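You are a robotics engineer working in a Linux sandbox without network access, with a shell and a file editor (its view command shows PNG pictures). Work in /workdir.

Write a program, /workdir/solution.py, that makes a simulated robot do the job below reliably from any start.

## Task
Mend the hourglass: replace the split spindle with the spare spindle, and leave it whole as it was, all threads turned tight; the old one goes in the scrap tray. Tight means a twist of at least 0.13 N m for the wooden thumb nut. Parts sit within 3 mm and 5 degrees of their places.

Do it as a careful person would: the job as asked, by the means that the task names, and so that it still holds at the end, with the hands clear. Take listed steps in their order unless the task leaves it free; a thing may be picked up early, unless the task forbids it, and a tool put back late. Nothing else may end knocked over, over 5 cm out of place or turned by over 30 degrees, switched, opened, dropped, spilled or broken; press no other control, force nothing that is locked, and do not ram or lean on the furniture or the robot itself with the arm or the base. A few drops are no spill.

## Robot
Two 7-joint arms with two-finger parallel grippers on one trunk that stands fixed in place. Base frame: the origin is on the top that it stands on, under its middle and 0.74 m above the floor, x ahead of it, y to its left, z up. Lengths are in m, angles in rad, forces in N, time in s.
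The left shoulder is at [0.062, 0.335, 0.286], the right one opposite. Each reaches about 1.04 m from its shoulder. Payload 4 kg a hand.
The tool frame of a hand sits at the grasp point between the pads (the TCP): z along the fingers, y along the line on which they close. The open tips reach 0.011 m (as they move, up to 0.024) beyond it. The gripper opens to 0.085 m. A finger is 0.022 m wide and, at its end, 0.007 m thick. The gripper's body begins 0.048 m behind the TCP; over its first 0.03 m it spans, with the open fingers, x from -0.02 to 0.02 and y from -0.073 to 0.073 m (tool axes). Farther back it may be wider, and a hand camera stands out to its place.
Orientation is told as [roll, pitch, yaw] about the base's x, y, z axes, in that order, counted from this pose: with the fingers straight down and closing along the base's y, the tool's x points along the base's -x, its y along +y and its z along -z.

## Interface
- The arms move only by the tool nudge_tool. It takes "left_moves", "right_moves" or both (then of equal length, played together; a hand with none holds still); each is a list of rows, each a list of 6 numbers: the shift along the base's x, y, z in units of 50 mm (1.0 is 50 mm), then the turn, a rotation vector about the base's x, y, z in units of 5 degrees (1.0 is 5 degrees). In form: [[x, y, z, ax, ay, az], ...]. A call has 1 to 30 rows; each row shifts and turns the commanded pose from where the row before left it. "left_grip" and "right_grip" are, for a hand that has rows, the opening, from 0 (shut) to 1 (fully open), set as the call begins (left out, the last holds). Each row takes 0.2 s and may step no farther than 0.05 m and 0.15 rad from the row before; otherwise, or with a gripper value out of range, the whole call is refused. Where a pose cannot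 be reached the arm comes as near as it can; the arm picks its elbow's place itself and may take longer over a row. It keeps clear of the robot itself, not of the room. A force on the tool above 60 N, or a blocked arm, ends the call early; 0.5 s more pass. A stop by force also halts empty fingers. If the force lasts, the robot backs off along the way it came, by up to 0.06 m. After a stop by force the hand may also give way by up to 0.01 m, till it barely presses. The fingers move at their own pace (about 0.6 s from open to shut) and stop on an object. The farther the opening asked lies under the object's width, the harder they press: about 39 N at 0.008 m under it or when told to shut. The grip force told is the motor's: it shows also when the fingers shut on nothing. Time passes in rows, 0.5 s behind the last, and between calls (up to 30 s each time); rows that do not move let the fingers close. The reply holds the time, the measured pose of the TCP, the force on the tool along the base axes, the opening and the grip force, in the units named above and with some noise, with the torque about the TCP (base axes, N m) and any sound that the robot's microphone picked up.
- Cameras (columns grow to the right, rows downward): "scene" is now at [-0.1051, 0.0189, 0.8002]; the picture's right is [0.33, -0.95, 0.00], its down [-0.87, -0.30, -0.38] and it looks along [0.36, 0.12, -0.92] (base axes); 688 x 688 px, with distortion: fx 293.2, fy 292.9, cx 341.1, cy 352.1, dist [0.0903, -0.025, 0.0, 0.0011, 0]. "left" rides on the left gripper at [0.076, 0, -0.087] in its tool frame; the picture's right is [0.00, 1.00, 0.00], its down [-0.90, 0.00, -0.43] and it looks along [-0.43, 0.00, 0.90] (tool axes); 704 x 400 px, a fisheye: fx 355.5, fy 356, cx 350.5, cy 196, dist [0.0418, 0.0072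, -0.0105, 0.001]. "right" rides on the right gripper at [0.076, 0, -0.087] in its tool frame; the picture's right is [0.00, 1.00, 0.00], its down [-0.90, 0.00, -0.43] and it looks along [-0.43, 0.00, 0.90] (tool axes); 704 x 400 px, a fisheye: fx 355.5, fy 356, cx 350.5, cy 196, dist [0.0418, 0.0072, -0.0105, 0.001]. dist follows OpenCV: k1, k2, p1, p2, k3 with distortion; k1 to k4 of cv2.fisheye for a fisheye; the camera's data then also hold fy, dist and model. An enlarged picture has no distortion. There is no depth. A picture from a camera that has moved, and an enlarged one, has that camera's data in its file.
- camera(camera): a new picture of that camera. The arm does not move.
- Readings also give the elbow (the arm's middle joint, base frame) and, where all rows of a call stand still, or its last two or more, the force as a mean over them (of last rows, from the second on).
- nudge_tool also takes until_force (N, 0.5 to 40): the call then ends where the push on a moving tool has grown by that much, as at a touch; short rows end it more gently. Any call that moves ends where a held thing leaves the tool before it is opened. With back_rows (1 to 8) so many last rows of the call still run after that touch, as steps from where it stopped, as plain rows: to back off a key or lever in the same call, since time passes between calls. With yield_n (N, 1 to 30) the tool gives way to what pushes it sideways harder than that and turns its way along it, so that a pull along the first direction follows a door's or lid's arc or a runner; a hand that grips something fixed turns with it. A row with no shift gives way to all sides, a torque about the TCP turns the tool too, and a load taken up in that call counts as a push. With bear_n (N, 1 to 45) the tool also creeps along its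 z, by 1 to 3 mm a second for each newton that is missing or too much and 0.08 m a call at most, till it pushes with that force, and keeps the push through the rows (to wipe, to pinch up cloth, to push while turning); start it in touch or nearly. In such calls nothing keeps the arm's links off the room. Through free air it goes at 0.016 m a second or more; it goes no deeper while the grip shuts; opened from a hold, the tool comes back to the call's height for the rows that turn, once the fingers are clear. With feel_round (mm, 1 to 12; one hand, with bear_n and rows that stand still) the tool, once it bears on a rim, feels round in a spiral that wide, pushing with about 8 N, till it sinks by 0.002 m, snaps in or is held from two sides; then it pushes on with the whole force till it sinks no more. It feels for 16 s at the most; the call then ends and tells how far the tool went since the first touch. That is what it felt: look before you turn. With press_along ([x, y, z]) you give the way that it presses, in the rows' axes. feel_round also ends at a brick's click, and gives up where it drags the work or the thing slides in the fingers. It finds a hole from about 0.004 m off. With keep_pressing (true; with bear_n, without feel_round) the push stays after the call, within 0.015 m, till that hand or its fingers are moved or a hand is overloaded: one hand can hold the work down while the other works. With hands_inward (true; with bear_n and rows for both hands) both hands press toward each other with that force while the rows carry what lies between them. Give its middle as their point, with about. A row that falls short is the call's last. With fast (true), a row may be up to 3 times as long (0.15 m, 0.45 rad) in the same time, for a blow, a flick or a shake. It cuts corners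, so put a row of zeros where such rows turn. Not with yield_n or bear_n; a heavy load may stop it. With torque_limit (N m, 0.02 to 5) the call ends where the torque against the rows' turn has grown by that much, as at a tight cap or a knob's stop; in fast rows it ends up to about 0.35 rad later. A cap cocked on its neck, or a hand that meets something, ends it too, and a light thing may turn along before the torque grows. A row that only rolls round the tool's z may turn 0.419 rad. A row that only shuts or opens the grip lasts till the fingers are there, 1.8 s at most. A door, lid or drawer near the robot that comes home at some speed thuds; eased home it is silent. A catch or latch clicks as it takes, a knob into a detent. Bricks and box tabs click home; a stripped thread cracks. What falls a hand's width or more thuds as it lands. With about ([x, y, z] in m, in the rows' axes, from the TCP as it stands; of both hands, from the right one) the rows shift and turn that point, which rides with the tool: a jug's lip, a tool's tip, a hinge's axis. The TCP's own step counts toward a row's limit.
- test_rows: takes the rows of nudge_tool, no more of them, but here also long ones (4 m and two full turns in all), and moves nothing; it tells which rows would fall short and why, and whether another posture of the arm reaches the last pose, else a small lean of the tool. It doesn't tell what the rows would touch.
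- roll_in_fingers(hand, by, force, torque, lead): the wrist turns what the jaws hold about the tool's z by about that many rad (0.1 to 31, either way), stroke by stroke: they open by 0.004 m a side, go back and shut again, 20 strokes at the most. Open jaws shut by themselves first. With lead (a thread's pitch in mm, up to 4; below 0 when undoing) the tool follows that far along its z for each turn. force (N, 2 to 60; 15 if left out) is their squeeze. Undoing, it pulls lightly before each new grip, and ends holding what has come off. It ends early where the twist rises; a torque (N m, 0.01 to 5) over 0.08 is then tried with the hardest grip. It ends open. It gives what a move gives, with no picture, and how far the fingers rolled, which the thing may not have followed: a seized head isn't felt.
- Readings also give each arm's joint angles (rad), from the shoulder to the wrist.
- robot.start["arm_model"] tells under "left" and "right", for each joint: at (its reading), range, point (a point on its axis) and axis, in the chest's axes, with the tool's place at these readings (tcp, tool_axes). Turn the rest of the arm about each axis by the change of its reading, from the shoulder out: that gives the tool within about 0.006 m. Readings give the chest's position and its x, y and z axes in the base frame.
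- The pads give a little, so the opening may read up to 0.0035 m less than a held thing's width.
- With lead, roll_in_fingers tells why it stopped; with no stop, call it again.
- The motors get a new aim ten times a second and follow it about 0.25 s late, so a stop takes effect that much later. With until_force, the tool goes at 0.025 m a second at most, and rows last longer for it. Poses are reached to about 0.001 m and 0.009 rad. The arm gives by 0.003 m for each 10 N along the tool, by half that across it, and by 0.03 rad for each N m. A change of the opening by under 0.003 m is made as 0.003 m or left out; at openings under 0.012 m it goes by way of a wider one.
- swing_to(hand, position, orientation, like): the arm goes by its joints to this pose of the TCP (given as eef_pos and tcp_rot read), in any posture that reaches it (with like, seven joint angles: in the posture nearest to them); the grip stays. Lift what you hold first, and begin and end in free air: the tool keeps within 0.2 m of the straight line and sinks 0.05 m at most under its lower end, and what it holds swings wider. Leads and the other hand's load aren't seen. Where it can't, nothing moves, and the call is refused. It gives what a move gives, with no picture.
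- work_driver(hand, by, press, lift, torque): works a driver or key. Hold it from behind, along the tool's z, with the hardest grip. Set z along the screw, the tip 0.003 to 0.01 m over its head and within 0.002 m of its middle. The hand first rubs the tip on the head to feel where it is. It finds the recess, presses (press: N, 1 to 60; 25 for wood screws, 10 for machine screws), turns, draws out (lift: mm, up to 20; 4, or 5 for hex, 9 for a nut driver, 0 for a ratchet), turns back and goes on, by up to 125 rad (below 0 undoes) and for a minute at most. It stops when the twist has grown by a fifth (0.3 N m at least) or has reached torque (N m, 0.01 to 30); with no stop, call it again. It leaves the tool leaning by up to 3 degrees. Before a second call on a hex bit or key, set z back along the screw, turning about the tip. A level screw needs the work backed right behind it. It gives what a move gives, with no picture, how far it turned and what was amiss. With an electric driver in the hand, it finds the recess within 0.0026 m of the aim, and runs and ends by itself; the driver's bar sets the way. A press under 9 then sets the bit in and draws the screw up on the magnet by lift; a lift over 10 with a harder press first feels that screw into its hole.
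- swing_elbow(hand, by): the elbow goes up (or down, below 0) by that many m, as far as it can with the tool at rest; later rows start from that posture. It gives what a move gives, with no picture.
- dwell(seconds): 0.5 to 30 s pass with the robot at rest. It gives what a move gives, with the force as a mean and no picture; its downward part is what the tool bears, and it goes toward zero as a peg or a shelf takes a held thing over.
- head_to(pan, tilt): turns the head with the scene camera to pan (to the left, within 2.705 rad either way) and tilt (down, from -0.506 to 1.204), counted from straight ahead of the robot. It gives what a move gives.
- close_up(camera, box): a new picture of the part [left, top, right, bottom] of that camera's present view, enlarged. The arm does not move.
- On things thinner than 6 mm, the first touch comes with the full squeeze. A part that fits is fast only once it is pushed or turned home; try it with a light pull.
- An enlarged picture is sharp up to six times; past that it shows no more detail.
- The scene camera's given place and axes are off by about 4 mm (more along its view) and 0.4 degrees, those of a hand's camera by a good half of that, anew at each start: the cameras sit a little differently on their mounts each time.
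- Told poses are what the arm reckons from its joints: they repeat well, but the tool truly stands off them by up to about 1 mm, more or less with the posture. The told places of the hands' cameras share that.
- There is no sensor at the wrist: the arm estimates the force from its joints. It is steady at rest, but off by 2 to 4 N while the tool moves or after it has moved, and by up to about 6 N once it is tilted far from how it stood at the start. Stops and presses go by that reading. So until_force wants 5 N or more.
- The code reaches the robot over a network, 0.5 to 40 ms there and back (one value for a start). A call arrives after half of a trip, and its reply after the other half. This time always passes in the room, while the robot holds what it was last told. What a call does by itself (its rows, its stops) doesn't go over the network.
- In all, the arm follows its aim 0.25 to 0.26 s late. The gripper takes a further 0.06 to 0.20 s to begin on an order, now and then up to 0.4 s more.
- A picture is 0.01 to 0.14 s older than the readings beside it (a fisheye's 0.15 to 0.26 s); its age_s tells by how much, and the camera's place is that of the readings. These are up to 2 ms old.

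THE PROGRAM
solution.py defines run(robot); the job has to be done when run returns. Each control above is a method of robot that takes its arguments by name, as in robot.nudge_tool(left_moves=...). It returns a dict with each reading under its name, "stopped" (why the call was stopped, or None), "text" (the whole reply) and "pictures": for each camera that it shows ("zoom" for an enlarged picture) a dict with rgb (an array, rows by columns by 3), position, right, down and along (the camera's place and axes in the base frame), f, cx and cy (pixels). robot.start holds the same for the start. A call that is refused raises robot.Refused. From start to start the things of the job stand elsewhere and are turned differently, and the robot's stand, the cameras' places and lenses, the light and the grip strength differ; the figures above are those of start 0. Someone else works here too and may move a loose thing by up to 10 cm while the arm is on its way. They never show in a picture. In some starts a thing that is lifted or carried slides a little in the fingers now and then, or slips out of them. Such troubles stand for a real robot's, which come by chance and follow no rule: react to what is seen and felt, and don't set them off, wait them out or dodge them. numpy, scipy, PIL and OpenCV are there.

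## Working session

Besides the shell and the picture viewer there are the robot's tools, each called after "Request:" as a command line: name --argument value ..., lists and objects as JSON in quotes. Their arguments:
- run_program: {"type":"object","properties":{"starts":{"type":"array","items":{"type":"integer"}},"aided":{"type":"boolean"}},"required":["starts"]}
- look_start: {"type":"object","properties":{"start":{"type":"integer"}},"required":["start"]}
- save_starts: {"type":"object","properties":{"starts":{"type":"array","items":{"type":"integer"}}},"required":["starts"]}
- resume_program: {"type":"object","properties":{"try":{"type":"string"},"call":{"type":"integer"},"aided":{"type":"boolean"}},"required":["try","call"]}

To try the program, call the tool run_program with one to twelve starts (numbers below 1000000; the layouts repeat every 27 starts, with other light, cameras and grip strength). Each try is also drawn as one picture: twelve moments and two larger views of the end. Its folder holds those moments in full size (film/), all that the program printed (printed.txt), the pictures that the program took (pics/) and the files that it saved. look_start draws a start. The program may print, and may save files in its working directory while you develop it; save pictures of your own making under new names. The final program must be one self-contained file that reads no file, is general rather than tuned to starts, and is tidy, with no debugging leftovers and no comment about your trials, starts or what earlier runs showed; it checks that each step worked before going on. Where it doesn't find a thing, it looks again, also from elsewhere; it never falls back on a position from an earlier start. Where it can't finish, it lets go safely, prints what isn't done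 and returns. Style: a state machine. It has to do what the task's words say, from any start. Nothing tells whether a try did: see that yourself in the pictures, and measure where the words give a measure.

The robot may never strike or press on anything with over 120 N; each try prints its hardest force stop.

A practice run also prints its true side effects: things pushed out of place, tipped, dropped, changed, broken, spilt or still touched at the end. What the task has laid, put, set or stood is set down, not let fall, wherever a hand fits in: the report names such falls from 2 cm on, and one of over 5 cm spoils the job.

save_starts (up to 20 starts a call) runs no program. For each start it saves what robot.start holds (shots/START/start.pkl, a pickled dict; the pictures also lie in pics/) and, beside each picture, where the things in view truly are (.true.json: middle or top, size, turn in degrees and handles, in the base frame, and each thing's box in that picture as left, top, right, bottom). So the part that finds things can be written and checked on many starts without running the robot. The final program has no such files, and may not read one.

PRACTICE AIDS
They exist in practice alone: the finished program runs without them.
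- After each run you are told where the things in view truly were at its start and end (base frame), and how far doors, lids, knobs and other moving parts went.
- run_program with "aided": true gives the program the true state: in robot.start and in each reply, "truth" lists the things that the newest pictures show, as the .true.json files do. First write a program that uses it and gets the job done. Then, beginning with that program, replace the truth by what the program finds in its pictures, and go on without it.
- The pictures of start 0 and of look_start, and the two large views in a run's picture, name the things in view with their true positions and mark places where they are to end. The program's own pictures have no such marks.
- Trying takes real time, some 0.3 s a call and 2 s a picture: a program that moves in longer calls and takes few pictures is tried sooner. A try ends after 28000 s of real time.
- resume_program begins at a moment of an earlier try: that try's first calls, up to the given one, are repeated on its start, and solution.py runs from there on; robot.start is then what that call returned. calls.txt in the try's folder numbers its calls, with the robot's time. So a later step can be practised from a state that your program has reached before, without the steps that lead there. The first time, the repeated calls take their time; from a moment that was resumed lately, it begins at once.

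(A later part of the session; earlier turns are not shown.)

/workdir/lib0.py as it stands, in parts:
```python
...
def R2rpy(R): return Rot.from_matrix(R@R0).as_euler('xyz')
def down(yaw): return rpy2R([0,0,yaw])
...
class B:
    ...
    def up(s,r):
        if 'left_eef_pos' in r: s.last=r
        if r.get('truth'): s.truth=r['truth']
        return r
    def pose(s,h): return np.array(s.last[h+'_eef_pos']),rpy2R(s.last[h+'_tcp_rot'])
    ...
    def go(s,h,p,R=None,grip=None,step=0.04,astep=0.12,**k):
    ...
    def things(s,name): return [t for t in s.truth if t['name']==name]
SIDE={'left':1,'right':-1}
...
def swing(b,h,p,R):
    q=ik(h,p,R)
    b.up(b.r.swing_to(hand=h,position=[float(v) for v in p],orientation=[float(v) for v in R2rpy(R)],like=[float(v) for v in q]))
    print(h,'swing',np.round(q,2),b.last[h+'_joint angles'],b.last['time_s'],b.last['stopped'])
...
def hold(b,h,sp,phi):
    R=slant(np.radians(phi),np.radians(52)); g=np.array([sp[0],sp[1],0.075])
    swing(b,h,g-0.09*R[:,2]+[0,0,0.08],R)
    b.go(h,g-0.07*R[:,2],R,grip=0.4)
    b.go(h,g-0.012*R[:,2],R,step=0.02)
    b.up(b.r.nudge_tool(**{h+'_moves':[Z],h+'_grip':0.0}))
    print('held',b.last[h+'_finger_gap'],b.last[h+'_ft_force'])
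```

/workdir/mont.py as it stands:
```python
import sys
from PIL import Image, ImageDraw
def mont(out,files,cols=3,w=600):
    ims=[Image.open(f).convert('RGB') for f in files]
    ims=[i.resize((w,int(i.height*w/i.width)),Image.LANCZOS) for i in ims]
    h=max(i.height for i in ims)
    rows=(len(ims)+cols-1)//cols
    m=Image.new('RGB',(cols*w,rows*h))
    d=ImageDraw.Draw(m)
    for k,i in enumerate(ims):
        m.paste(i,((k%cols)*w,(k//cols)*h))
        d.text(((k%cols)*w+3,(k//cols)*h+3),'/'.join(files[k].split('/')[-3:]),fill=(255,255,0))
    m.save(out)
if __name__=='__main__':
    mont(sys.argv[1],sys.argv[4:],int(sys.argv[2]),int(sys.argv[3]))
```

Request:
run_program --starts '[0,16,13,11,22]' --aided true

```text
start 0: the program ran to its end; ended at 50 s after 23 calls; force stops 0; side effects: hourglass spindle is still touched; hourglass nut is still touched; picture: runs/010_start0/film.png
truly, at the start (base frame, m): hourglass base middle [0.222, 0.016, 0.086], turned 58.0 degrees; sand glass middle [0.222, 0.016, 0.087], turned 58.0 degrees; cherry spindle middle [0.224, 0.063, 0.087], turned 58.0 degrees; cherry spindle middle [0.18, -0.006, 0.087], turned 58.0 degrees; spare spindle middle [0.102, -0.14, 0.068], turned 90.0 degrees; hourglass top middle [0.222, 0.016, 0.162], turned 58.0 degrees; wooden thumb nut middle [0.224, 0.063, 0.173], turned 58.0 degrees; wooden thumb nut middle [0.18, -0.006, 0.173], turned 58.0 degrees; wooden thumb nut middle [0.262, -0.009, 0.173], turned 58.0 degrees; split spindle middle [0.262, -0.009, 0.087], turned 58.0 degrees; scrap tray top [0.092, 0.21, 0.004], turned 180.0 degrees
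truly, at the end (base frame, m): hourglass base middle [0.222, 0.016, 0.086], turned 59.0 degrees; sand glass middle [0.222, 0.016, 0.087], turned 59.0 degrees; cherry spindle middle [0.223, 0.063, 0.087], turned 59.0 degrees; cherry spindle middle [0.181, -0.007, 0.087], turned 59.0 degrees; spare spindle middle [0.102, -0.14, 0.068], turned 90.0 degrees; hourglass top middle [0.222, 0.016, 0.163], turned 59.0 degrees; wooden thumb nut middle [0.222, 0.063, 0.173], turned 59.0 degrees; wooden thumb nut middle [0.18, -0.007, 0.173], turned 59.0 degrees; wooden thumb nut middle [0.262, -0.008, 0.174], turned 60.0 degrees; split spindle middle [0.263, -0.008, 0.088], turned 59.0 degrees; scrap tray top [0.092, 0.21, 0.004], turned 180.0 degrees; scrap tray middle [0.092, 0.21, 0.015], turned 180.0 degrees; pale segment middle [0.207, -0.41, 0.011], turned 172.0 degrees
 J [0.199, 0.791, -0.075, 2.171, -0.89, 0.967, -0.23] F [-0.5, 2.9, 0.8]
held 0.0147 [-0.6, 2.7, -0.4]
right go [ 0.262 -0.009  0.243] err [ 0.7 -0.2  0. ] ang 0.31 J [0.871, 0.246, -0.162, 1.798, 0.04, 1.103, 0.593] F [0.2, -0.8, 0.2]
right go [ 0.262 -0.009  0.243] err [-0.5 -0.6  0.1] ang 0.33 J [0.871, 0.243, -0.162, 1.801, 0.038, 1.101, 0.592] F [0.5, -0.5, -0.5]
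right go [ 0.262 -0.009  0.189] err [ 0.8 -0.4 -0.7] ang 0.35 J [0.878, 0.314, -0.162, 1.906, 0.065, 0.923, 0.567] F [0.8, 0.3, 0.1]
right go [ 0.262 -0.009  0.189] err [-0.7  0.7  0.6] ang 0.47 J [0.887, 0.316, -0.164, 1.897, 0.073, 0.934, 0.56] F [-0.7, -1.9, 1.7]
 t22 w33 [0.2613, -0.0083, 0.1896] y-86 F [-0.7, -1.9, 1.7] Tz 0.11 g 0.0337 0.0 |n [0.262, -0.009, 0.173] rel0 b [0.222, 0.016] 58.0 0  
undo t25 w48 [0.2612, -0.0082, 0.1896] y-45 F [1.7, 1.9, -1.1] Tz -0.02 g 0.0211 18.4 |n [0.262, -0.009, 0.173] rel23 b [0.222, 0.016] 58.0 0  
do t27 w60 [0.2614, -0.0081, 0.1895] y-75 F [0.2, 2.6, 0.0] Tz 0.04 g 0.0209 19.1 |n [0.262, -0.009, 0.173] rel-6 b [0.222, 0.016] 58.0 0  
do t29 w67 [0.2614, -0.0079, 0.1894] y-85 F [-0.7, 1.4, 1.1] Tz 0.16 g 0.0211 19.3 |n [0.262, -0.009, 0.173] rel-11 b [0.222, 0.016] 58.0 0  
do t31 w76 [0.2614, -0.0087, 0.1891] y-95 F [0.3, 1.1, -0.5] Tz 0.24 g 0.022 21.2 |n [0.262, -0.009, 0.173] rel-11 b [0.222, 0.016] 58.0 0  
do t32 w83 [0.2619, -0.0085, 0.1895] y-105 F [-1.2, 0.1, -0.9] Tz 0.22 g 0.0216 19.5 |n [0.262, -0.008, 0.173] rel-11 b [0.223, 0.016] 58.0 0  
do t35 w96 [0.2617, -0.0082, 0.1901] y-136 F [0.8, 1.0, -0.8] Tz 0.0 g 0.0216 20.5 |n [0.262, -0.009, 0.173] rel-13 b [0.222, 0.016] 58.0 0  
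hard t37 w106 [0.2612, -0.0087, 0.1897] y-146 F [0.5, 1.4, -0.6] Tz 0.01 g 0.0216 36.9 |n [0.262, -0.009, 0.173] rel-13 b [0.222, 0.016] 58.0 0  
hard t39 w116 [0.2613, -0.0087, 0.1896] y-165 F [0.8, 0.7, -1.7] Tz 0.36 g 0.0211 35.5 |n [0.262, -0.009, 0.173] rel-22 b [0.222, 0.016] 58.0 0  
hard t42 w129 [0.2608, -0.0089, 0.1895] y155 F [-1.4, -0.4, 0.6] Tz 0.37 g 0.0211 36.0 |n [0.261, -0.009, 0.173] rel-25 b [0.222, 0.016] 57.0 0  
hard t46 w151 [0.2614, -0.0085, 0.1892] y95 F [-1.9, 0.0, -1.3] Tz 0.06 g 0.0216 36.3 |n [0.262, -0.008, 0.173] rel-26 b [0.222, 0.017] 58.0 0  
undo t48 w162 [0.2623, -0.0083, 0.1899] y124 F [2.5, 2.9, -0.9] Tz -0.13 g 0.0211 34.4 |n [0.262, -0.007, 0.174] rel-25 b [0.222, 0.016] 59.0 0  
undo t50 w174 [0.2625, -0.008, 0.1901] y154 F [4.1, 1.8, -0.7] Tz 0.02 g 0.0211 35.5 |n [0.262, -0.008, 0.174] rel1 b [0.222, 0.016] 59.0 1

start 16: the program ran to its end; ended at 51 s after 23 calls; force stops 0; side effects: hourglass spindle is still touched; hourglass nut is still touched; picture: runs/010_start16/film.png
truly, at the start (base frame, m): hourglass base middle [0.197, -0.016, 0.086], turned 65.0 degrees; sand glass middle [0.197, -0.016, 0.087], turned 65.0 degrees; cherry spindle middle [0.193, 0.031, 0.087], turned 65.0 degrees; cherry spindle middle [0.158, -0.043, 0.087], turned 65.0 degrees; spare spindle middle [0.102, -0.14, 0.068], turned 90.0 degrees; hourglass top middle [0.197, -0.016, 0.162], turned 65.0 degrees; wooden thumb nut middle [0.193, 0.031, 0.173], turned 65.0 degrees; wooden thumb nut middle [0.158, -0.043, 0.173], turned 65.0 degrees; wooden thumb nut middle [0.24, -0.036, 0.173], turned 65.0 degrees; split spindle middle [0.24, -0.036, 0.087], turned 65.0 degrees; scrap tray top [0.092, 0.21, 0.004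], turned 180.0 degrees
truly, at the end (base frame, m): hourglass base middle [0.2, -0.015, 0.086], turned 68.0 degrees; sand glass middle [0.2, -0.015, 0.087], turned 68.0 degrees; cherry spindle middle [0.193, 0.031, 0.087], turned 68.0 degrees; cherry spindle middle [0.163, -0.044, 0.087], turned 68.0 degrees; spare spindle middle [0.102, -0.14, 0.068], turned 90.0 degrees; hourglass top middle [0.2, -0.015, 0.163], turned 68.0 degrees; wooden thumb nut middle [0.193, 0.031, 0.173], turned 97.0 degrees; wooden thumb nut middle [0.163, -0.044, 0.173], turned 68.0 degrees; wooden thumb nut middle [0.243, -0.032, 0.173], turned 68.0 degrees; split spindle middle [0.243, -0.032, 0.087], turned 68.0 degrees; scrap tray top [0.092, 0.21, 0.004], turned 180.0 degrees; scrap tray middle [0.092, 0.21, 0.015], turned 180.0 degrees; hourglass leaflet middle [-0.213, 0.103, 0.133], turned 97.0 degrees
89 0.0386 0.0824] err [-0.3 -0.3  0.2] ang 0.26 J [0.255, 0.782, -0.11, 2.3, -1.129, 0.864, -0.112] F [1.9, -0.5, 1.6]
held 0.0144 [1.1, -0.7, 1.3]
right go [0.193 0.031 0.243] err [ 0.  -0.1  0.4] ang 0.3 J [1.016, 0.265, -0.25, 1.775, 0.07, 1.115, 0.351] F [0.8, 1.7, -1.3]
right go [0.193 0.031 0.243] err [-0.2  0.  -0.6] ang 0.3 J [1.016, 0.267, -0.25, 1.777, 0.07, 1.112, 0.351] F [0.0, 0.4, -0.9]
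right go [0.193 0.031 0.189] err [0.2 0.3 0.6] ang 0.44 J [1.021, 0.33, -0.248, 1.887, 0.096, 0.93, 0.326] F [1.3, 0.7, 0.2]
right go [0.193 0.031 0.189] err [ 0.1  0.2 -0.5] ang 0.41 J [1.026, 0.335, -0.248, 1.883, 0.105, 0.935, 0.325] F [0.0, -1.3, 1.0]
 t24 w40 [0.1931, 0.0312, 0.1885] y-86 F [0.0, -1.3, 1.0] Tz -0.1 g 0.0337 0.0 |n [0.193, 0.031, 0.173] rel0 b [0.197, -0.016] 65.0 0  
undo t27 w54 [0.1932, 0.0309, 0.1885] y-46 F [1.4, 0.1, 0.7] Tz -0.1 g 0.0212 18.2 |n [0.193, 0.031, 0.173] rel12 b [0.197, -0.016] 65.0 0  
do t30 w68 [0.1929, 0.0306, 0.1884] y-76 F [0.8, 0.9, -1.2] Tz -0.14 g 0.0216 20.2 |n [0.193, 0.031, 0.173] rel-2 b [0.197, -0.016] 65.0 0  
do t31 w74 [0.1931, 0.0307, 0.1886] y-85 F [0.3, -0.6, -0.5] Tz -0.06 g 0.0216 20.1 |n [0.193, 0.032, 0.173] rel-2 b [0.197, -0.015] 65.0 0  
do t33 w81 [0.193, 0.031, 0.1889] y-96 F [0.0, 1.2, -1.4] Tz 0.08 g 0.0212 18.1 |n [0.193, 0.031, 0.173] rel-2 b [0.197, -0.015] 65.0 0  
do t34 w87 [0.1929, 0.0307, 0.189] y-105 F [-0.8, 1.6, 1.3] Tz 0.18 g 0.0212 18.2 |n [0.193, 0.032, 0.173] rel-5 b [0.197, -0.015] 65.0 0  
do t36 w97 [0.1931, 0.0315, 0.1894] y-136 F [-2.6, 0.7, 0.8] Tz -0.16 g 0.0212 18.2 |n [0.193, 0.031, 0.173] rel-5 b [0.197, -0.016] 65.0 0  
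hard t38 w106 [0.1929, 0.0314, 0.1893] y-145 F [-0.5, 3.0, 0.8] Tz 0.12 g 0.0209 36.2 |n [0.193, 0.031, 0.173] rel-11 b [0.197, -0.015] 65.0 0  
hard t40 w117 [0.1929, 0.0313, 0.1892] y-165 F [1.1, 1.1, 0.9] Tz 0.32 g 0.0212 37.6 |n [0.193, 0.031, 0.173] rel-20 b [0.197, -0.016] 64.0 0  
hard t42 w130 [0.1936, 0.0311, 0.189] y155 F [-0.4, 1.4, -0.9] Tz 0.03 g 0.0212 37.7 |n [0.193, 0.031, 0.173] rel-21 b [0.196, -0.016] 64.0 0  
hard t47 w151 [0.1928, 0.031, 0.1894] y95 F [-1.0, 0.9, -0.6] Tz 0.08 g 0.0209 36.5 |n [0.193, 0.032, 0.173] rel-21 b [0.195, -0.015] 63.0 0  
undo t49 w164 [0.1933, 0.0309, 0.1893] y124 F [2.7, -1.3, 1.2] Tz 0.08 g 0.0212 36.8 |n [0.193, 0.032, 0.173] rel-1 b [0.199, -0.015] 68.0 0  
undo t51 w175 [0.1938, 0.0313, 0.1893] y154 F [1.9, 1.0, 1.7] Tz -0.12 g 0.0212 37.1 |n [0.193, 0.031, 0.173] rel29 b [0.2, -0.015] 68.0 0

start 13: the program crashed; ended at 25 s after 12 calls; force stops 0; side effects: hourglass split is still touched; hourglass nut is still touched; picture: runs/010_start13/film.png
truly, at the start (base frame, m): hourglass base middle [0.23, 0.014, 0.086], turned 123.0 degrees; sand glass middle [0.23, 0.014, 0.087], turned 123.0 degrees; cherry spindle middle [0.188, 0.035, 0.087], turned 123.0 degrees; cherry spindle middle [0.232, -0.033, 0.087], turned 123.0 degrees; spare spindle middle [0.202, -0.14, 0.068], turned 90.0 degrees; hourglass top middle [0.23, 0.014, 0.162], turned 123.0 degrees; wooden thumb nut middle [0.188, 0.035, 0.173], turned 123.0 degrees; wooden thumb nut middle [0.232, -0.033, 0.173], turned 123.0 degrees; wooden thumb nut middle [0.269, 0.039, 0.173], turned 123.0 degrees; split spindle middle [0.269, 0.039, 0.087], turned 123.0 degrees; scrap tray top [0.192, 0.21, 0.004], turned 180.0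 degrees; scrap tray middle [0.192, 0.21, 0.015], turned 180.0 degrees
truly, at the end (base frame, m): hourglass base middle [0.23, 0.014, 0.086], turned 123.0 degrees; sand glass middle [0.23, 0.014, 0.087], turned 123.0 degrees; cherry spindle middle [0.188, 0.035, 0.087], turned 123.0 degrees; cherry spindle middle [0.233, -0.033, 0.087], turned 123.0 degrees; spare spindle middle [0.202, -0.14, 0.068], turned 90.0 degrees; hourglass top middle [0.23, 0.014, 0.163], turned 123.0 degrees; wooden thumb nut middle [0.188, 0.035, 0.173], turned 123.0 degrees; wooden thumb nut middle [0.233, -0.033, 0.173], turned -158.0 degrees; wooden thumb nut middle [0.269, 0.04, 0.173], turned 123.0 degrees; split spindle middle [0.269, 0.04, 0.087], turned 123.0 degrees; scrap tray top [0.192, 0.21, 0.004], turned 180.0 degrees; scrap tray middle [0.192, 0.21, 0.015], turned 180.0 degrees; pale segment middle [0.237, -0.41, 0.011], turned 173.0 degrees; pale segment middle [0.307, -0.41, 0.011], turned 172.0 degrees; hourglass leaflet middle [-0.176, 0.101, 0.133], turned 95.0 degrees
MODE C
right swing [ 0.76 -0.12  0.    1.83 -0.    1.43  0.88] [0.702, -0.117, -0.04, 1.827, -0.007, 1.431, 0.899] 5.2 None
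left swing [ 0.23  0.65  0.    1.69 -0.63  1.52 -0.56] [0.23, 0.651, 0.002, 1.693, -0.627, 1.517, -0.564] 14.5 None
left go [0.315  0.0715 0.1181] err [0.3 0.1 0.7] ang 0.29 J [0.243, 0.813, -0.014, 1.773, -0.658, 1.314, -0.436] F [1.8, 0.3, -0.2]
left go [0.2776 0.0453 0.0824] err [-0.4 -0.3 -0.4] ang 0.21 J [0.297, 0.857, -0.054, 1.88, -0.731, 1.15, -0.382] F [1.0, 0.8, -1.1]
held 0.0144 [1.2, -0.1, 0.0]
right go [ 0.232 -0.033  0.243] err [-0.8  0.6 -0.7] ang 0.33 J [0.86, 0.171, -0.215, 1.897, 0.04, 1.08, 0.55] F [0.5, 0.1, 0.2]
right go [ 0.232 -0.033  0.243] err [ 0.7 -0.4  0.4] ang 0.29 J [0.86, 0.164, -0.213, 1.902, 0.045, 1.075, 0.548] F [1.1, 0.4, 0.0]
right go [ 0.232 -0.033  0.189] err [-0.3 -0.4  0. ] ang 0.34 J [0.906, 0.243, -0.162, 2.007, 0.045, 0.897, 0.555] F [-0.7, -0.9, 2.0]
right go [ 0.232 -0.033  0.189] err [0.1 0.7 0.8] ang 0.21 J [0.911, 0.241, -0.161, 2.007, 0.051, 0.895, 0.541] F [-0.5, -0.6, 1.4]
 t22 w32 [0.2321, -0.0323, 0.1898] y-86 F [-0.5, -0.6, 1.4] Tz -0.01 g 0.0335 0.1 |n [0.232, -0.033, 0.173] rel0 b [0.23, 0.014] 123.0 0  
undo t25 w47 [0.2322, -0.0333, 0.1896] y4 F [-0.9, -2.7, 3.1] Tz 0.0 g 0.0208 18.7 |n [0.233, -0.033, 0.173] rel79 b [0.23, 0.014] 123.0 0  
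Traceback (most recent call last):
  File "solution.py", line 107, in run
    turn(-120,step=3,torque_limit=0.2); show(b,h,'lim.2')
    ~~~~^^^^^^^^^^^^^^^^^^^^^^^^^^^^^^
  File "solution.py", line 83, in turn
    n=int(np.ceil(abs(deg)/step)); nud(([Z] if g is not None else [])+[[0,0,0,0,0,deg/n/5]]*n+[Z,Z],g,**k)
                                   ~~~^^^^^^^^^^^^^^^^^^^^^^^^^^^^^^^^^^^^^^^^^^^^^^^^^^^^^^^^^^^^^^^^^^^^
  File "solution.py", line 81, in nud
    b.up(robot.nudge_tool(right_moves=rows,**k))
         ~~~~~~~~~~~~~~~~^^^^^^^^^^^^^^^^^^^^^^
Refused: the rows must be a list of 1 to 30 entries

start 11: the program ran to its end; ended at 29 s after 18 calls; force stops 0; side effects: hourglass top is still touched; hourglass nut is still touched; picture: runs/010_start11/film.png
truly, at the start (base frame, m): hourglass base middle [0.185, 0.046, 0.086], turned 99.0 degrees; sand glass middle [0.185, 0.046, 0.087], turned 99.0 degrees; cherry spindle middle [0.155, 0.082, 0.087], turned 99.0 degrees; cherry spindle middle [0.168, 0.002, 0.087], turned 99.0 degrees; spare spindle middle [0.102, -0.14, 0.068], turned 90.0 degrees; hourglass top middle [0.185, 0.046, 0.162], turned 99.0 degrees; wooden thumb nut middle [0.155, 0.082, 0.173], turned 99.0 degrees; wooden thumb nut middle [0.168, 0.002, 0.173], turned 99.0 degrees; wooden thumb nut middle [0.231, 0.054, 0.173], turned 99.0 degrees; split spindle middle [0.231, 0.054, 0.087], turned 99.0 degrees; scrap tray top [0.092, 0.21, 0.004], turned 180.0 degrees
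truly, at the end (base frame, m): hourglass base middle [0.184, 0.049, 0.086], turned 100.0 degrees; sand glass middle [0.185, 0.05, 0.087], turned 101.0 degrees; cherry spindle middle [0.154, 0.086, 0.087], turned 100.0 degrees; cherry spindle middle [0.168, 0.005, 0.087], turned 100.0 degrees; spare spindle middle [0.102, -0.14, 0.068], turned 90.0 degrees; hourglass top middle [0.184, 0.049, 0.163], turned 100.0 degrees; wooden thumb nut middle [0.154, 0.085, 0.173], turned 101.0 degrees; wooden thumb nut middle [0.168, 0.005, 0.173], turned 103.0 degrees; wooden thumb nut middle [0.23, 0.057, 0.173], turned 102.0 degrees; split spindle middle [0.231, 0.058, 0.087], turned 100.0 degrees; scrap tray top [0.092, 0.21, 0.004], turned 180.0 degrees; scrap tray middle [0.092, 0.21, 0.015], turned 180.0 degrees; hourglass leaflet middle [-0.167, 0.266, 0.133], turned 95.0 degrees
MODE B
right swing [ 0.76 -0.12  0.    1.83 -0.    1.43  0.88] [0.782, -0.122, 0.026, 1.833, 0.002, 1.426, 0.888] 5.0 None
left go [0.35 0.35 0.37] err [-0.7 -0.3  0. ] ang 0.33 J [1.48, 0.382, 2.077, 1.738, -0.33, 1.59, -3.023] F [3.0, 2.3, -1.1]
right go [0.168 0.002 0.243] err [ 0.5 -1.   0.1] ang 0.14 J [1.035, 0.185, -0.253, 1.881, 0.051, 1.086, 0.333] F [0.6, 1.5, -1.3]
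right go [0.168 0.002 0.243] err [-0.2  0.  -0.3] ang 0.37 J [1.077, 0.183, -0.202, 1.881, 0.037, 1.084, -0.089] F [-0.6, 0.9, -0.4]
right go [0.168 0.002 0.189] err [0.1 0.2 0.1] ang 0.24 J [1.089, 0.258, -0.204, 1.988, 0.072, 0.904, -0.126] F [-0.3, 1.2, 0.3]
right go [0.168 0.002 0.189] err [0.1 0.1 0.3] ang 0.24 J [1.089, 0.257, -0.204, 1.99, 0.072, 0.902, -0.126] F [-0.3, 1.1, 0.8]
 t13 w8 [0.1681, 0.0021, 0.1893] y-111 F [-0.3, 1.1, 0.8] Tz 0.57 g 0.0336 0.0 |n [0.168, 0.002, 0.173] rel0 b [0.185, 0.046] 99.0 0  
grip t15 w13 [0.1681, 0.0021, 0.1893] y-111 F [-0.9, 1.6, 1.2] Tz 0.46 g 0.0213 33.9 |n [0.168, 0.002, 0.173] rel0 b [0.185, 0.046] 99.0 0  
down t17 w18 [0.168, 0.0021, 0.1892] y-111 F [-0.1, -3.1, 13.2] Tz 0.45 g 0.0213 34.0 |n [0.168, 0.002, 0.173] rel0 b [0.185, 0.046] 99.0 0  
in t18 w22 [0.1682, 0.0026, 0.1888] y-111 F [-0.6, -6.3, 13.6] Tz 0.52 g 0.0213 33.9 |n [0.168, 0.002, 0.173] rel0 b [0.185, 0.046] 99.0 0  
undo t20 w28 [0.1684, 0.0035, 0.1868] y-91 F [-1.3, -1.4, 9.5] Tz 0.25 g 0.0207 33.2 |n [0.168, 0.002, 0.173] rel8 b [0.185, 0.046] 99.0 0  
do t21 w44 [0.1688, 0.0044, 0.1866] y-106 F [-0.4, 1.4, 7.3] Tz 0.23 g 0.0213 33.9 |n [0.169, 0.005, 0.173] rel21 b [0.194, 0.045] 88.0 0  
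do t22 w62 [0.1681, 0.0052, 0.1864] y-111 F [-0.1, -0.1, 8.0] Tz 0.3 g 0.0213 34.1 |n [0.168, 0.005, 0.173] rel18 b [0.195, 0.044] 86.0 0  
do t23 w79 [0.1683, 0.0051, 0.1863] y-116 F [-1.2, 1.4, 8.2] Tz 0.22 g 0.0213 33.2 |n [0.169, 0.005, 0.173] rel15 b [0.196, 0.043] 84.0 0  
do t25 w101 [0.1682, 0.0052, 0.1863] y-121 F [1.0, 0.0, 7.4] Tz 0.23 g 0.0213 33.4 |n [0.169, 0.005, 0.173] rel10 b [0.196, 0.043] 84.0 0  
do t26 w123 [0.1683, 0.0051, 0.1863] y-126 F [-0.7, 0.3, 7.9] Tz 0.07 g 0.0213 33.3 |n [0.169, 0.005, 0.173] rel5 b [0.196, 0.043] 84.0 0  
do t27 w146 [0.1682, 0.0051, 0.1863] y-136 F [0.8, 0.5, 8.3] Tz 0.26 g 0.0213 34.4 |n [0.169, 0.005, 0.173] rel3 b [0.202, 0.039] 76.0 0  
undo t29 w181 [0.1679, 0.0048, 0.1863] y-111 F [0.7, 1.6, 6.3] Tz 0.31 g 0.0213 34.0 |n [0.168, 0.005, 0.173] rel3 b [0.184, 0.049] 100.0 0

start 22: the program ran to its end; ended at 220 s after 89 calls; force stops 0; side effects: hourglass split is still touched; picture: runs/010_start22/film.png
truly, at the start (base frame, m): hourglass base middle [0.233, -0.032, 0.086], turned 99.0 degrees; sand glass middle [0.233, -0.032, 0.087], turned 99.0 degrees; cherry spindle middle [0.203, 0.004, 0.087], turned 99.0 degrees; cherry spindle middle [0.216, -0.076, 0.087], turned 99.0 degrees; spare spindle middle [0.152, -0.19, 0.068], turned 90.0 degrees; hourglass top middle [0.233, -0.032, 0.162], turned 99.0 degrees; wooden thumb nut middle [0.203, 0.004, 0.173], turned 99.0 degrees; wooden thumb nut middle [0.216, -0.076, 0.173], turned 99.0 degrees; wooden thumb nut middle [0.279, -0.024, 0.173], turned 99.0 degrees; scrap tray top [0.142, 0.16, 0.004], turned 180.0 degrees
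truly, at the end (base frame, m): hourglass base middle [0.236, -0.04, 0.086], turned 110.0 degrees; sand glass middle [0.237, -0.04, 0.087], turned 111.0 degrees; cherry spindle middle [0.2, -0.01, 0.087], turned 111.0 degrees; cherry spindle middle [0.229, -0.087, 0.087], turned 111.0 degrees; spare spindle middle [0.152, -0.19, 0.068], turned 90.0 degrees; hourglass top middle [0.236, -0.04, 0.163], turned 111.0 degrees; wooden thumb nut middle [0.2, -0.01, 0.173], turned 111.0 degrees; wooden thumb nut middle [0.228, -0.086, 0.178], turned 133.0 degrees; wooden thumb nut middle [0.28, -0.024, 0.173], turned 111.0 degrees; split spindle middle [0.28, -0.024, 0.087], turned 111.0 degrees; scrap tray top [0.142, 0.16, 0.004], turned 180.0 degrees; scrap tray middle [0.142, 0.16, 0.015], turned 180.0 degrees; pale segment middle [0.257, -0.46, 0.011], turned 172.0 degrees; pale segment middle [0.187, -0.46, 0.011], turned 173.0 degrees
-0.1] Tz -0.21 g 0.0213 19.4 |n [0.222, -0.078, 0.182] rel-96 b [0.234, -0.035] 104.0 0  
right go [ 0.221 -0.08   0.194] err [-0.1  0.1  0.9] ang None J [-0.023, 0.82, -1.726, 2.101, 0.845, 1.325, 1.616] F [-0.1, 1.0, -0.5]
str t141 w569 [0.2227, -0.0816, 0.1963] y30 F [-1.4, -5.4, 3.1] Tz -0.15 g 0.0217 18.2 |n [0.225, -0.08, 0.179] rel-106 b [0.236, -0.037] 107.0 1  
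right go [ 0.225 -0.083  0.195] err [-2.5  2.5 -0.1] ang None J [-0.031, 0.824, -1.726, 2.098, 0.843, 1.325, 1.625] F [-1.3, 0.1, -0.6]
str t155 w626 [0.2243, -0.0841, 0.1967] y30 F [0.0, -7.4, 4.3] Tz -0.19 g 0.0213 19.4 |n [0.231, -0.081, 0.181] rel-106 b [0.237, -0.038] 111.0 3  
pull t158 w635 [0.2244, -0.0839, 0.1967] y30 F [-1.1, -5.2, -1.3] Tz -0.16 g 0.0213 20.0 |n [0.231, -0.08, 0.181] rel-106 b [0.237, -0.038] 111.0 3  
right go [ 0.231 -0.086  0.195] err [-3.1  4.2  0.7] ang None J [-0.042, 0.826, -1.728, 2.094, 0.848, 1.332, 1.641] F [-0.7, -1.0, 0.0]
str t171 w696 [0.2297, -0.0819, 0.1967] y30 F [1.4, -2.4, -0.1] Tz -0.01 g 0.0213 17.2 |n [0.227, -0.084, 0.18] rel-172 b [0.236, -0.039] 110.0 1  
pull t173 w705 [0.2294, -0.0818, 0.1984] y30 F [1.0, -2.2, -1.8] Tz -0.02 g 0.0213 17.7 |n [0.227, -0.083, 0.182] rel-172 b [0.236, -0.039] 110.0 1  
right go [ 0.228 -0.085  0.195] err [-0.4  0.4 -0.1] ang None J [-0.054, 0.829, -1.733, 2.1, 0.845, 1.328, 1.644] F [-0.4, 0.1, -0.9]
str t185 w761 [0.2282, -0.0851, 0.1947] y30 F [1.2, -0.4, 0.9] Tz 0.02 g 0.0217 19.3 |n [0.228, -0.085, 0.178] rel130 b [0.236, -0.04] 110.0 0  
right go [ 0.228 -0.085  0.194] err [-0.8  0.5 -0.2] ang None J [-0.051, 0.824, -1.728, 2.105, 0.848, 1.321, 1.639] F [1.3, -0.3, 0.2]
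str t198 w822 [0.2281, -0.0847, 0.1943] y30 F [-0.3, -0.7, 0.5] Tz 0.07 g 0.0213 19.1 |n [0.227, -0.085, 0.178] rel79 b [0.236, -0.04] 110.0 0  
right go [ 0.228 -0.086  0.194] err [-0.3  0.3  0.1] ang None J [-0.054, 0.831, -1.731, 2.101, 0.845, 1.33, 1.642] F [-1.2, -0.1, -0.3]
str t211 w881 [0.2282, -0.0863, 0.1939] y30 F [-0.1, -0.1, -1.1] Tz -0.07 g 0.0217 18.9 |n [0.228, -0.086, 0.179] rel24 b [0.236, -0.04] 110.0 0  
right go [ 0.228 -0.086  0.194] err [-0.2  0.4  0. ] ang None J [-0.054, 0.836, -1.738, 2.105, 0.852, 1.332, 1.639] F [-0.7, 0.7, -1.2]
right go [ 0.2274 -0.0852  0.2141] err [ 0.  -0.7  0.4] ang None J [2.149, 0.667, 1.84, 2.119, -0.667, 1.3, -1.691] F [-0.1, -0.4, 0.8]
off t220 w916 [0.2274, -0.0859, 0.2145] y85 F [-0.1, -0.4, 0.8] Tz -0.14 g 0.0308 0.0 |n [0.228, -0.086, 0.178] rel23 b [0.236, -0.04] 110.0 0
```

```bash
cd /workdir
grep -E '^(str|pull|right go| t|held)' runs/010_start22/printed.txt | head -28 | cut -c1-175; ls runs/010_start22/pics; cd runs/010_start22/pics; python3 ../../../mont.py ../../../pics/m.png 3 600 $(ls *.png | grep -v ^000_)
```

```text
held 0.0152 [-1.7, 2.7, 0.0]
right go [ 0.216 -0.076  0.243] err [-0.2  0.7 -0.3] ang 0.47 J [0.831, 0.07, -0.199, 2.012, 0.017, 1.066, 0.602] F [-1.8, -0.9, -0.4]
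right go [ 0.216 -0.076  0.243] err [ 0.2 -0.6 -0.5] ang 0.51 J [0.88, 0.061, -0.152, 2.023, 0.019, 1.059, -0.897] F [0.1, 0.8, -0.8]
right go [ 0.216 -0.076  0.243] err [ 0.  -1.  -0.5] ang 0.26 J [0.925, 0.058, -0.091, 2.025, 0.002, 1.059, -2.676] F [-1.1, 1.2, 0.6]
right go [ 0.216 -0.076  0.189] err [-0.2  0.5  0.5] ang 0.23 J [1.007, 0.14, -0.016, 2.135, 0.007, 0.866, -2.683] F [0.3, -0.3, 0.6]
right go [ 0.216 -0.076  0.189] err [-0.1 -0.7  0.4] ang 0.17 J [1.004, 0.138, -0.016, 2.138, 0.007, 0.864, -2.681] F [0.3, 0.2, 0.5]
 t28 w53 [0.2159, -0.0767, 0.1894] y85 F [0.3, 0.2, 0.5] Tz 0.0 g 0.0334 0.1 |n [0.216, -0.076, 0.173] rel0 b [0.233, -0.032] 99.0 0  
str t34 w85 [0.2164, -0.0767, 0.1904] y30 F [-2.9, -1.8, 3.3] Tz -0.02 g 0.0213 19.6 |n [0.217, -0.076, 0.174] rel-54 b [0.233, -0.032] 100.0 0  
right go [ 0.217 -0.077  0.19 ] err [ 0.   0.2 -0.7] ang None J [0.04, 0.969, -1.826, 2.11, 0.932, 1.452, 1.473] F [-1.8, -0.8, 0.3]
str t48 w149 [0.2175, -0.077, 0.1902] y30 F [0.1, -2.3, 2.8] Tz -0.09 g 0.0213 17.0 |n [0.218, -0.077, 0.175] rel-120 b [0.233, -0.033] 101.0 0  
right go [ 0.218 -0.077  0.191] err [-0.6 -0.2  0.4] ang None J [-0.021, 0.778, -1.682, 2.108, 0.822, 1.265, 1.648] F [-1.0, -0.7, 0.0]
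str t61 w213 [0.2181, -0.0768, 0.1928] y30 F [-1.6, -2.2, 2.2] Tz 0.05 g 0.0217 21.5 |n [0.219, -0.076, 0.176] rel-175 b [0.234, -0.033] 101.0 1  
right go [ 0.219 -0.077  0.192] err [-0.4  0.3 -0.6] ang None J [-0.037, 0.716, -1.625, 2.103, 0.773, 1.206, 1.73] F [-1.3, -0.2, -0.4]
str t74 w279 [0.2191, -0.0771, 0.1928] y30 F [-1.2, -1.9, 2.9] Tz -0.01 g 0.0209 19.2 |n [0.22, -0.077, 0.177] rel127 b [0.234, -0.034] 102.0 1  
right go [ 0.219 -0.077  0.192] err [-0.2 -0.1 -0.7] ang None J [-0.033, 0.73, -1.641, 2.107, 0.789, 1.22, 1.703] F [-1.3, 0.0, 0.9]
str t88 w337 [0.2193, -0.0766, 0.1929] y30 F [-0.5, -1.6, 2.7] Tz 0.11 g 0.022 19.7 |n [0.219, -0.077, 0.178] rel72 b [0.234, -0.034] 102.0 1  
right go [ 0.219 -0.077  0.193] err [-0.2  0.3 -0.3] ang None J [-0.026, 0.777, -1.684, 2.105, 0.82, 1.267, 1.655] F [-1.2, 0.4, 0.3]
str t101 w395 [0.2188, -0.0768, 0.1945] y30 F [-1.1, -2.0, 0.5] Tz -0.03 g 0.0213 19.4 |n [0.219, -0.077, 0.178] rel17 b [0.234, -0.034] 102.0 1  
right go [ 0.22  -0.077  0.194] err [ 0.1 -0.9 -0.5] ang None J [-0.016, 0.822, -1.721, 2.101, 0.848, 1.318, 1.613] F [-1.2, -0.3, -1.4]
str t114 w453 [0.2203, -0.0773, 0.1947] y30 F [-1.2, -2.5, 1.9] Tz -0.06 g 0.0217 21.4 |n [0.221, -0.077, 0.179] rel-41 b [0.234, -0.034] 103.0 1  
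right go [ 0.221 -0.078  0.195] err [-0.6 -0.5 -0.2] ang None J [-0.016, 0.824, -1.724, 2.096, 0.845, 1.328, 1.618] F [-1.4, 0.9, -0.9]
str t127 w511 [0.2213, -0.0785, 0.1959] y30 F [-2.5, -2.3, -0.3] Tz 0.05 g 0.0213 19.1 |n [0.222, -0.078, 0.18] rel-95 b [0.235, -0.035] 104.0 1  
pull t129 w521 [0.2208, -0.0783, 0.1981] y30 F [0.0, -1.3, -0.1] Tz -0.21 g 0.0213 19.4 |n [0.222, -0.078, 0.182] rel-96 b [0.234, -0.035] 104.0 0  
right go [ 0.221 -0.08   0.194] err [-0.1  0.1  0.9] ang None J [-0.023, 0.82, -1.726, 2.101, 0.845, 1.325, 1.616] F [-0.1, 1.0, -0.5]
str t141 w569 [0.2227, -0.0816, 0.1963] y30 F [-1.4, -5.4, 3.1] Tz -0.15 g 0.0217 18.2 |n [0.225, -0.08, 0.179] rel-106 b [0.236, -0.037] 107.0 1  
right go [ 0.225 -0.083  0.195] err [-2.5  2.5 -0.1] ang None J [-0.031, 0.824, -1.726, 2.098, 0.843, 1.325, 1.625] F [-1.3, 0.1, -0.6]
str t155 w626 [0.2243, -0.0841, 0.1967] y30 F [0.0, -7.4, 4.3] Tz -0.19 g 0.0213 19.4 |n [0.231, -0.081, 0.181] rel-106 b [0.237, -0.038] 111.0 3  
pull t158 w635 [0.2244, -0.0839, 0.1967] y30 F [-1.1, -5.2, -1.3] Tz -0.16 g 0.0213 20.0 |n [0.231, -0.08, 0.181] rel-106 b [0.237, -0.038] 111.0 3  
000_left.json
000_left.png
000_right.json
000_right.png
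000_scene.json
000_scene.png
008_left.json
008_left.png
113_zoom.json
113_zoom.png
114_left.json
114_left.png
115_zoom.json
115_zoom.png
116_scene.json
116_scene.png
```

View /workdir/pics/m.png

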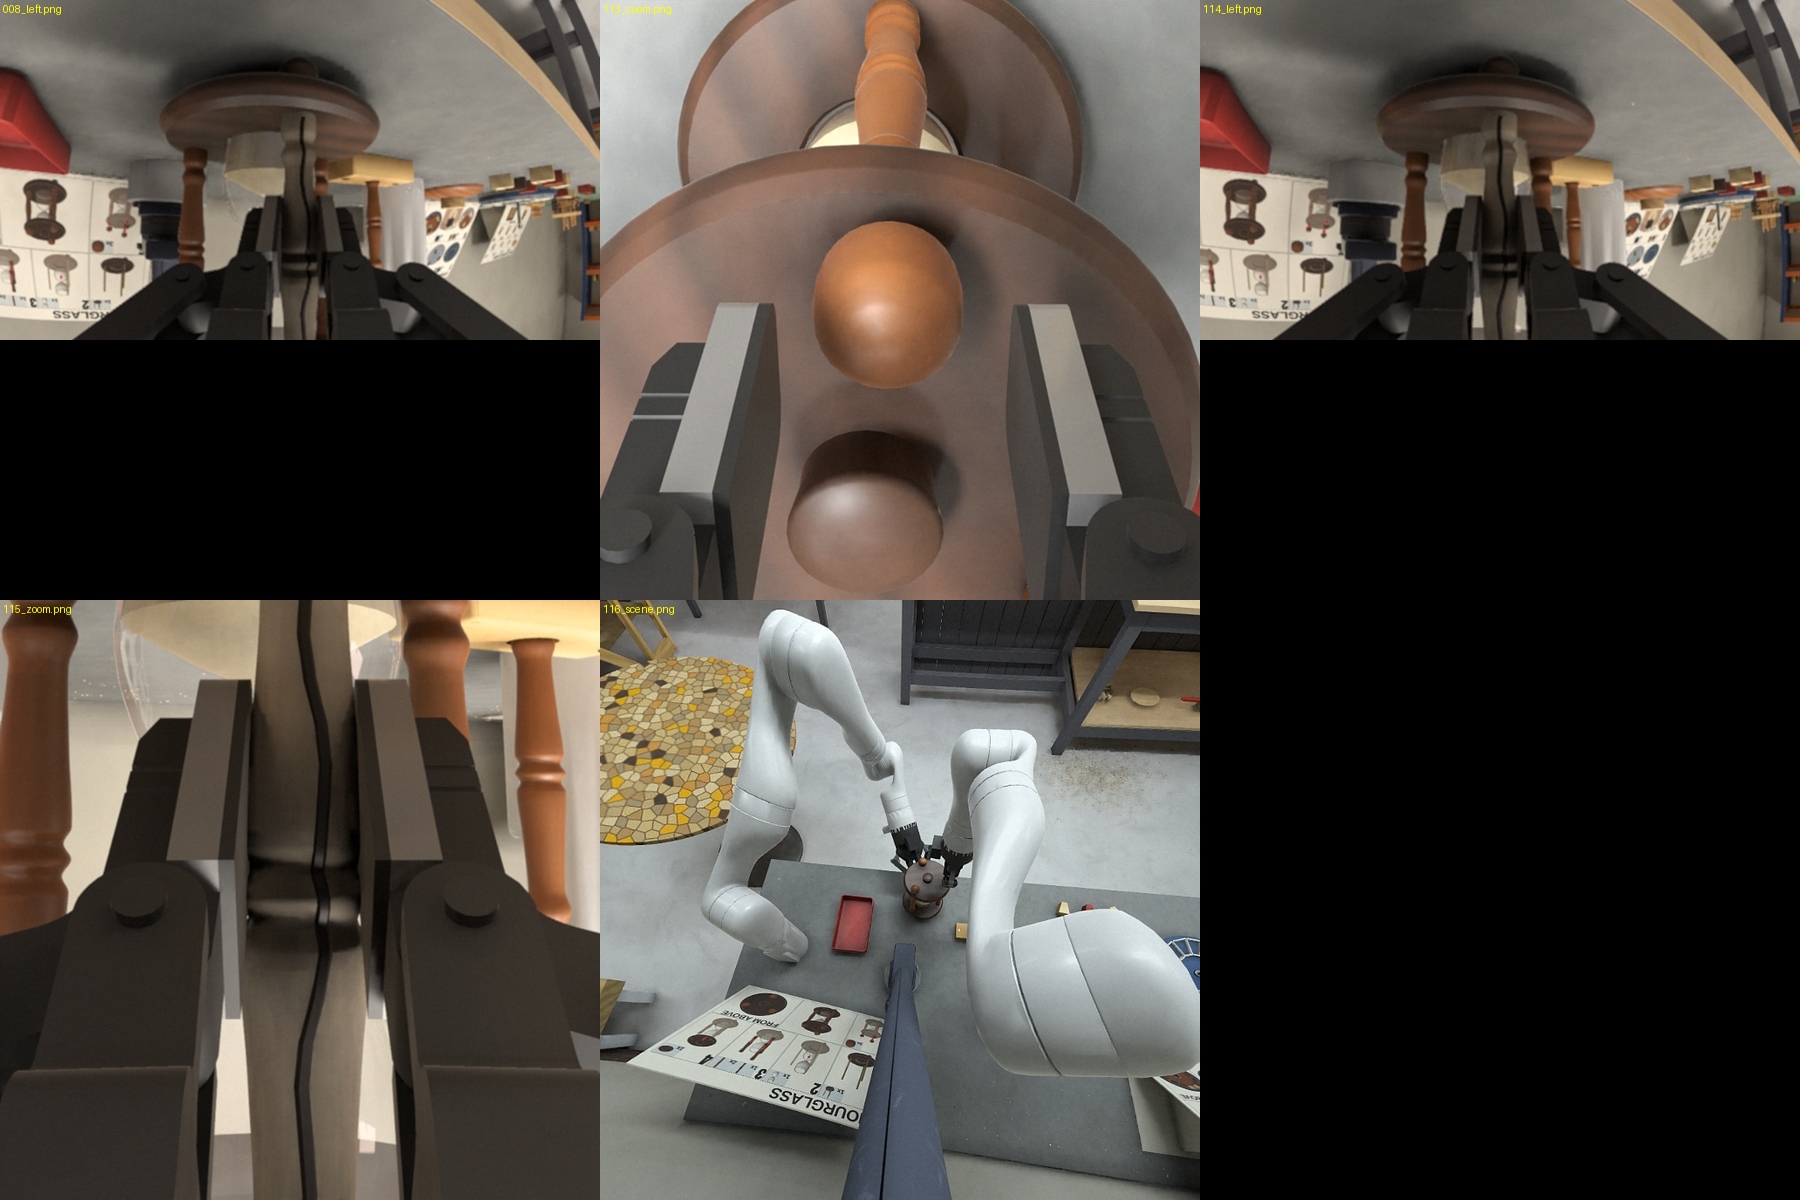

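```bash
cd /workdir
cat > t.py <<'E'
def box_for(p,pts):
    uv=[]
    for P in pts:
        d=np.array(P)-p['position']; x,y,z=d@p['right'],d@p['down'],d@p['along']
        x/=z;y/=z;r2=x*x+y*y;k=p['dist'];s=1+k[0]*r2+k[1]*r2*r2
        uv.append((p['cx']+p['f']*x*s,p['cy']+p['fy']*y*s))
    uv=np.array(uv); return [int(v) for v in (*uv.min(0),*uv.max(0))]
def run(robot):
    b=B(robot); out={'truth':b.truth}
    c=np.array(b.things('hourglass base')[0]['centre'])
    rows={h+'_moves':[[0,0,(0.45-b.pose(h)[0][2])/0.05/3,0,0,0]]*3 for h in SIDE}
    b.up(robot.nudge_tool(**rows))
    for h in sorted(SIDE,key=lambda h:-SIDE[h]*b.pose(h)[0][1]):
        swing(b,h,[0.33,0.40*SIDE[h],0.45],down(1.6*SIDE[h]))
    robot.head_to(pan=0,tilt=1.2)
    p=robot.camera(camera='scene')['pictures']['scene']; out['scene']=p
    bx=box_for(p,[(x,y,0) for x in(-0.25,0.5) for y in(-0.38,0.38)]); print(bx)
    out['zoom']=robot.close_up(camera='scene',box=bx)['pictures']['zoom']
    h='left' if b.things('spare spindle')[0]['centre'][1]<0 else 'right'; s=SIDE[h]
    az=np.arctan2(c[1]-0.33*s,c[0]-0.06)
    y=az+np.pi-s*2.0
    swing(b,h,[c[0],c[1],0.34],down(y))
    out['views']=[]
    def look(box):
        r=b.up(robot.close_up(camera=h,box=box)); out['views'].append((r['pictures']['zoom'],b.pose(h),h,b.truth))
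    b.go(h,[c[0],c[1],0.28],down(y)); look([150,0,550,400])
    for k in range(3):
        b.go(h,[c[0],c[1],0.225],down(y+s*2.0*k)); look([190,20,510,340])
    pickle.dump(out,open('survey.pkl','wb'))
    if abs(c[0]-0.222)<0.002:
        for st in(13.5,18):
          for sg in(-1,1):
            n=int(240/st); b.up(robot.nudge_tool(**{h+'_moves':[[0,0,0,0,0,sg*s*st/5]]*n})); print(st,b.last['time_s'],b.last[h+'_joint angles'],b.pose(h)[0])
        o=[]
        for d in [0,0]+[0.2]*12+[-0.2]*12+[2,0,0,-2,0,0,1,-1,0.5,-0.5]:
            b.up(robot.nudge_tool(**{h+'_moves':[[d/50,0,0,0,0,0]]})); o.append((d,*np.round((b.pose(h)[0]-[c[0],c[1],0.225])*1000,1).tolist()))
        print(o)
        for yv in(0,-0.1,0.1):
          for x in(0.16,0.14,0.12,0.10,0.08,0.06):
            tgt=np.array([x,yv,0.189]); yaw=np.arctan2(yv,x+0.03)
            R=down(yaw); p0,Ra=b.pose(h)
            dy=(yaw-R2rpy(Ra)[2])%(2*np.pi)-2*np.pi
            t=robot.test_rows(**{h+'_moves':[[0,0,0,0,0,np.degrees(dy)/5],list((tgt-p0)/0.05)+[0,0,0]]})
            print(x,yv,t['text'][:130])
E
cat lib0.py t.py > solution.py
```

```text
(no output)
```

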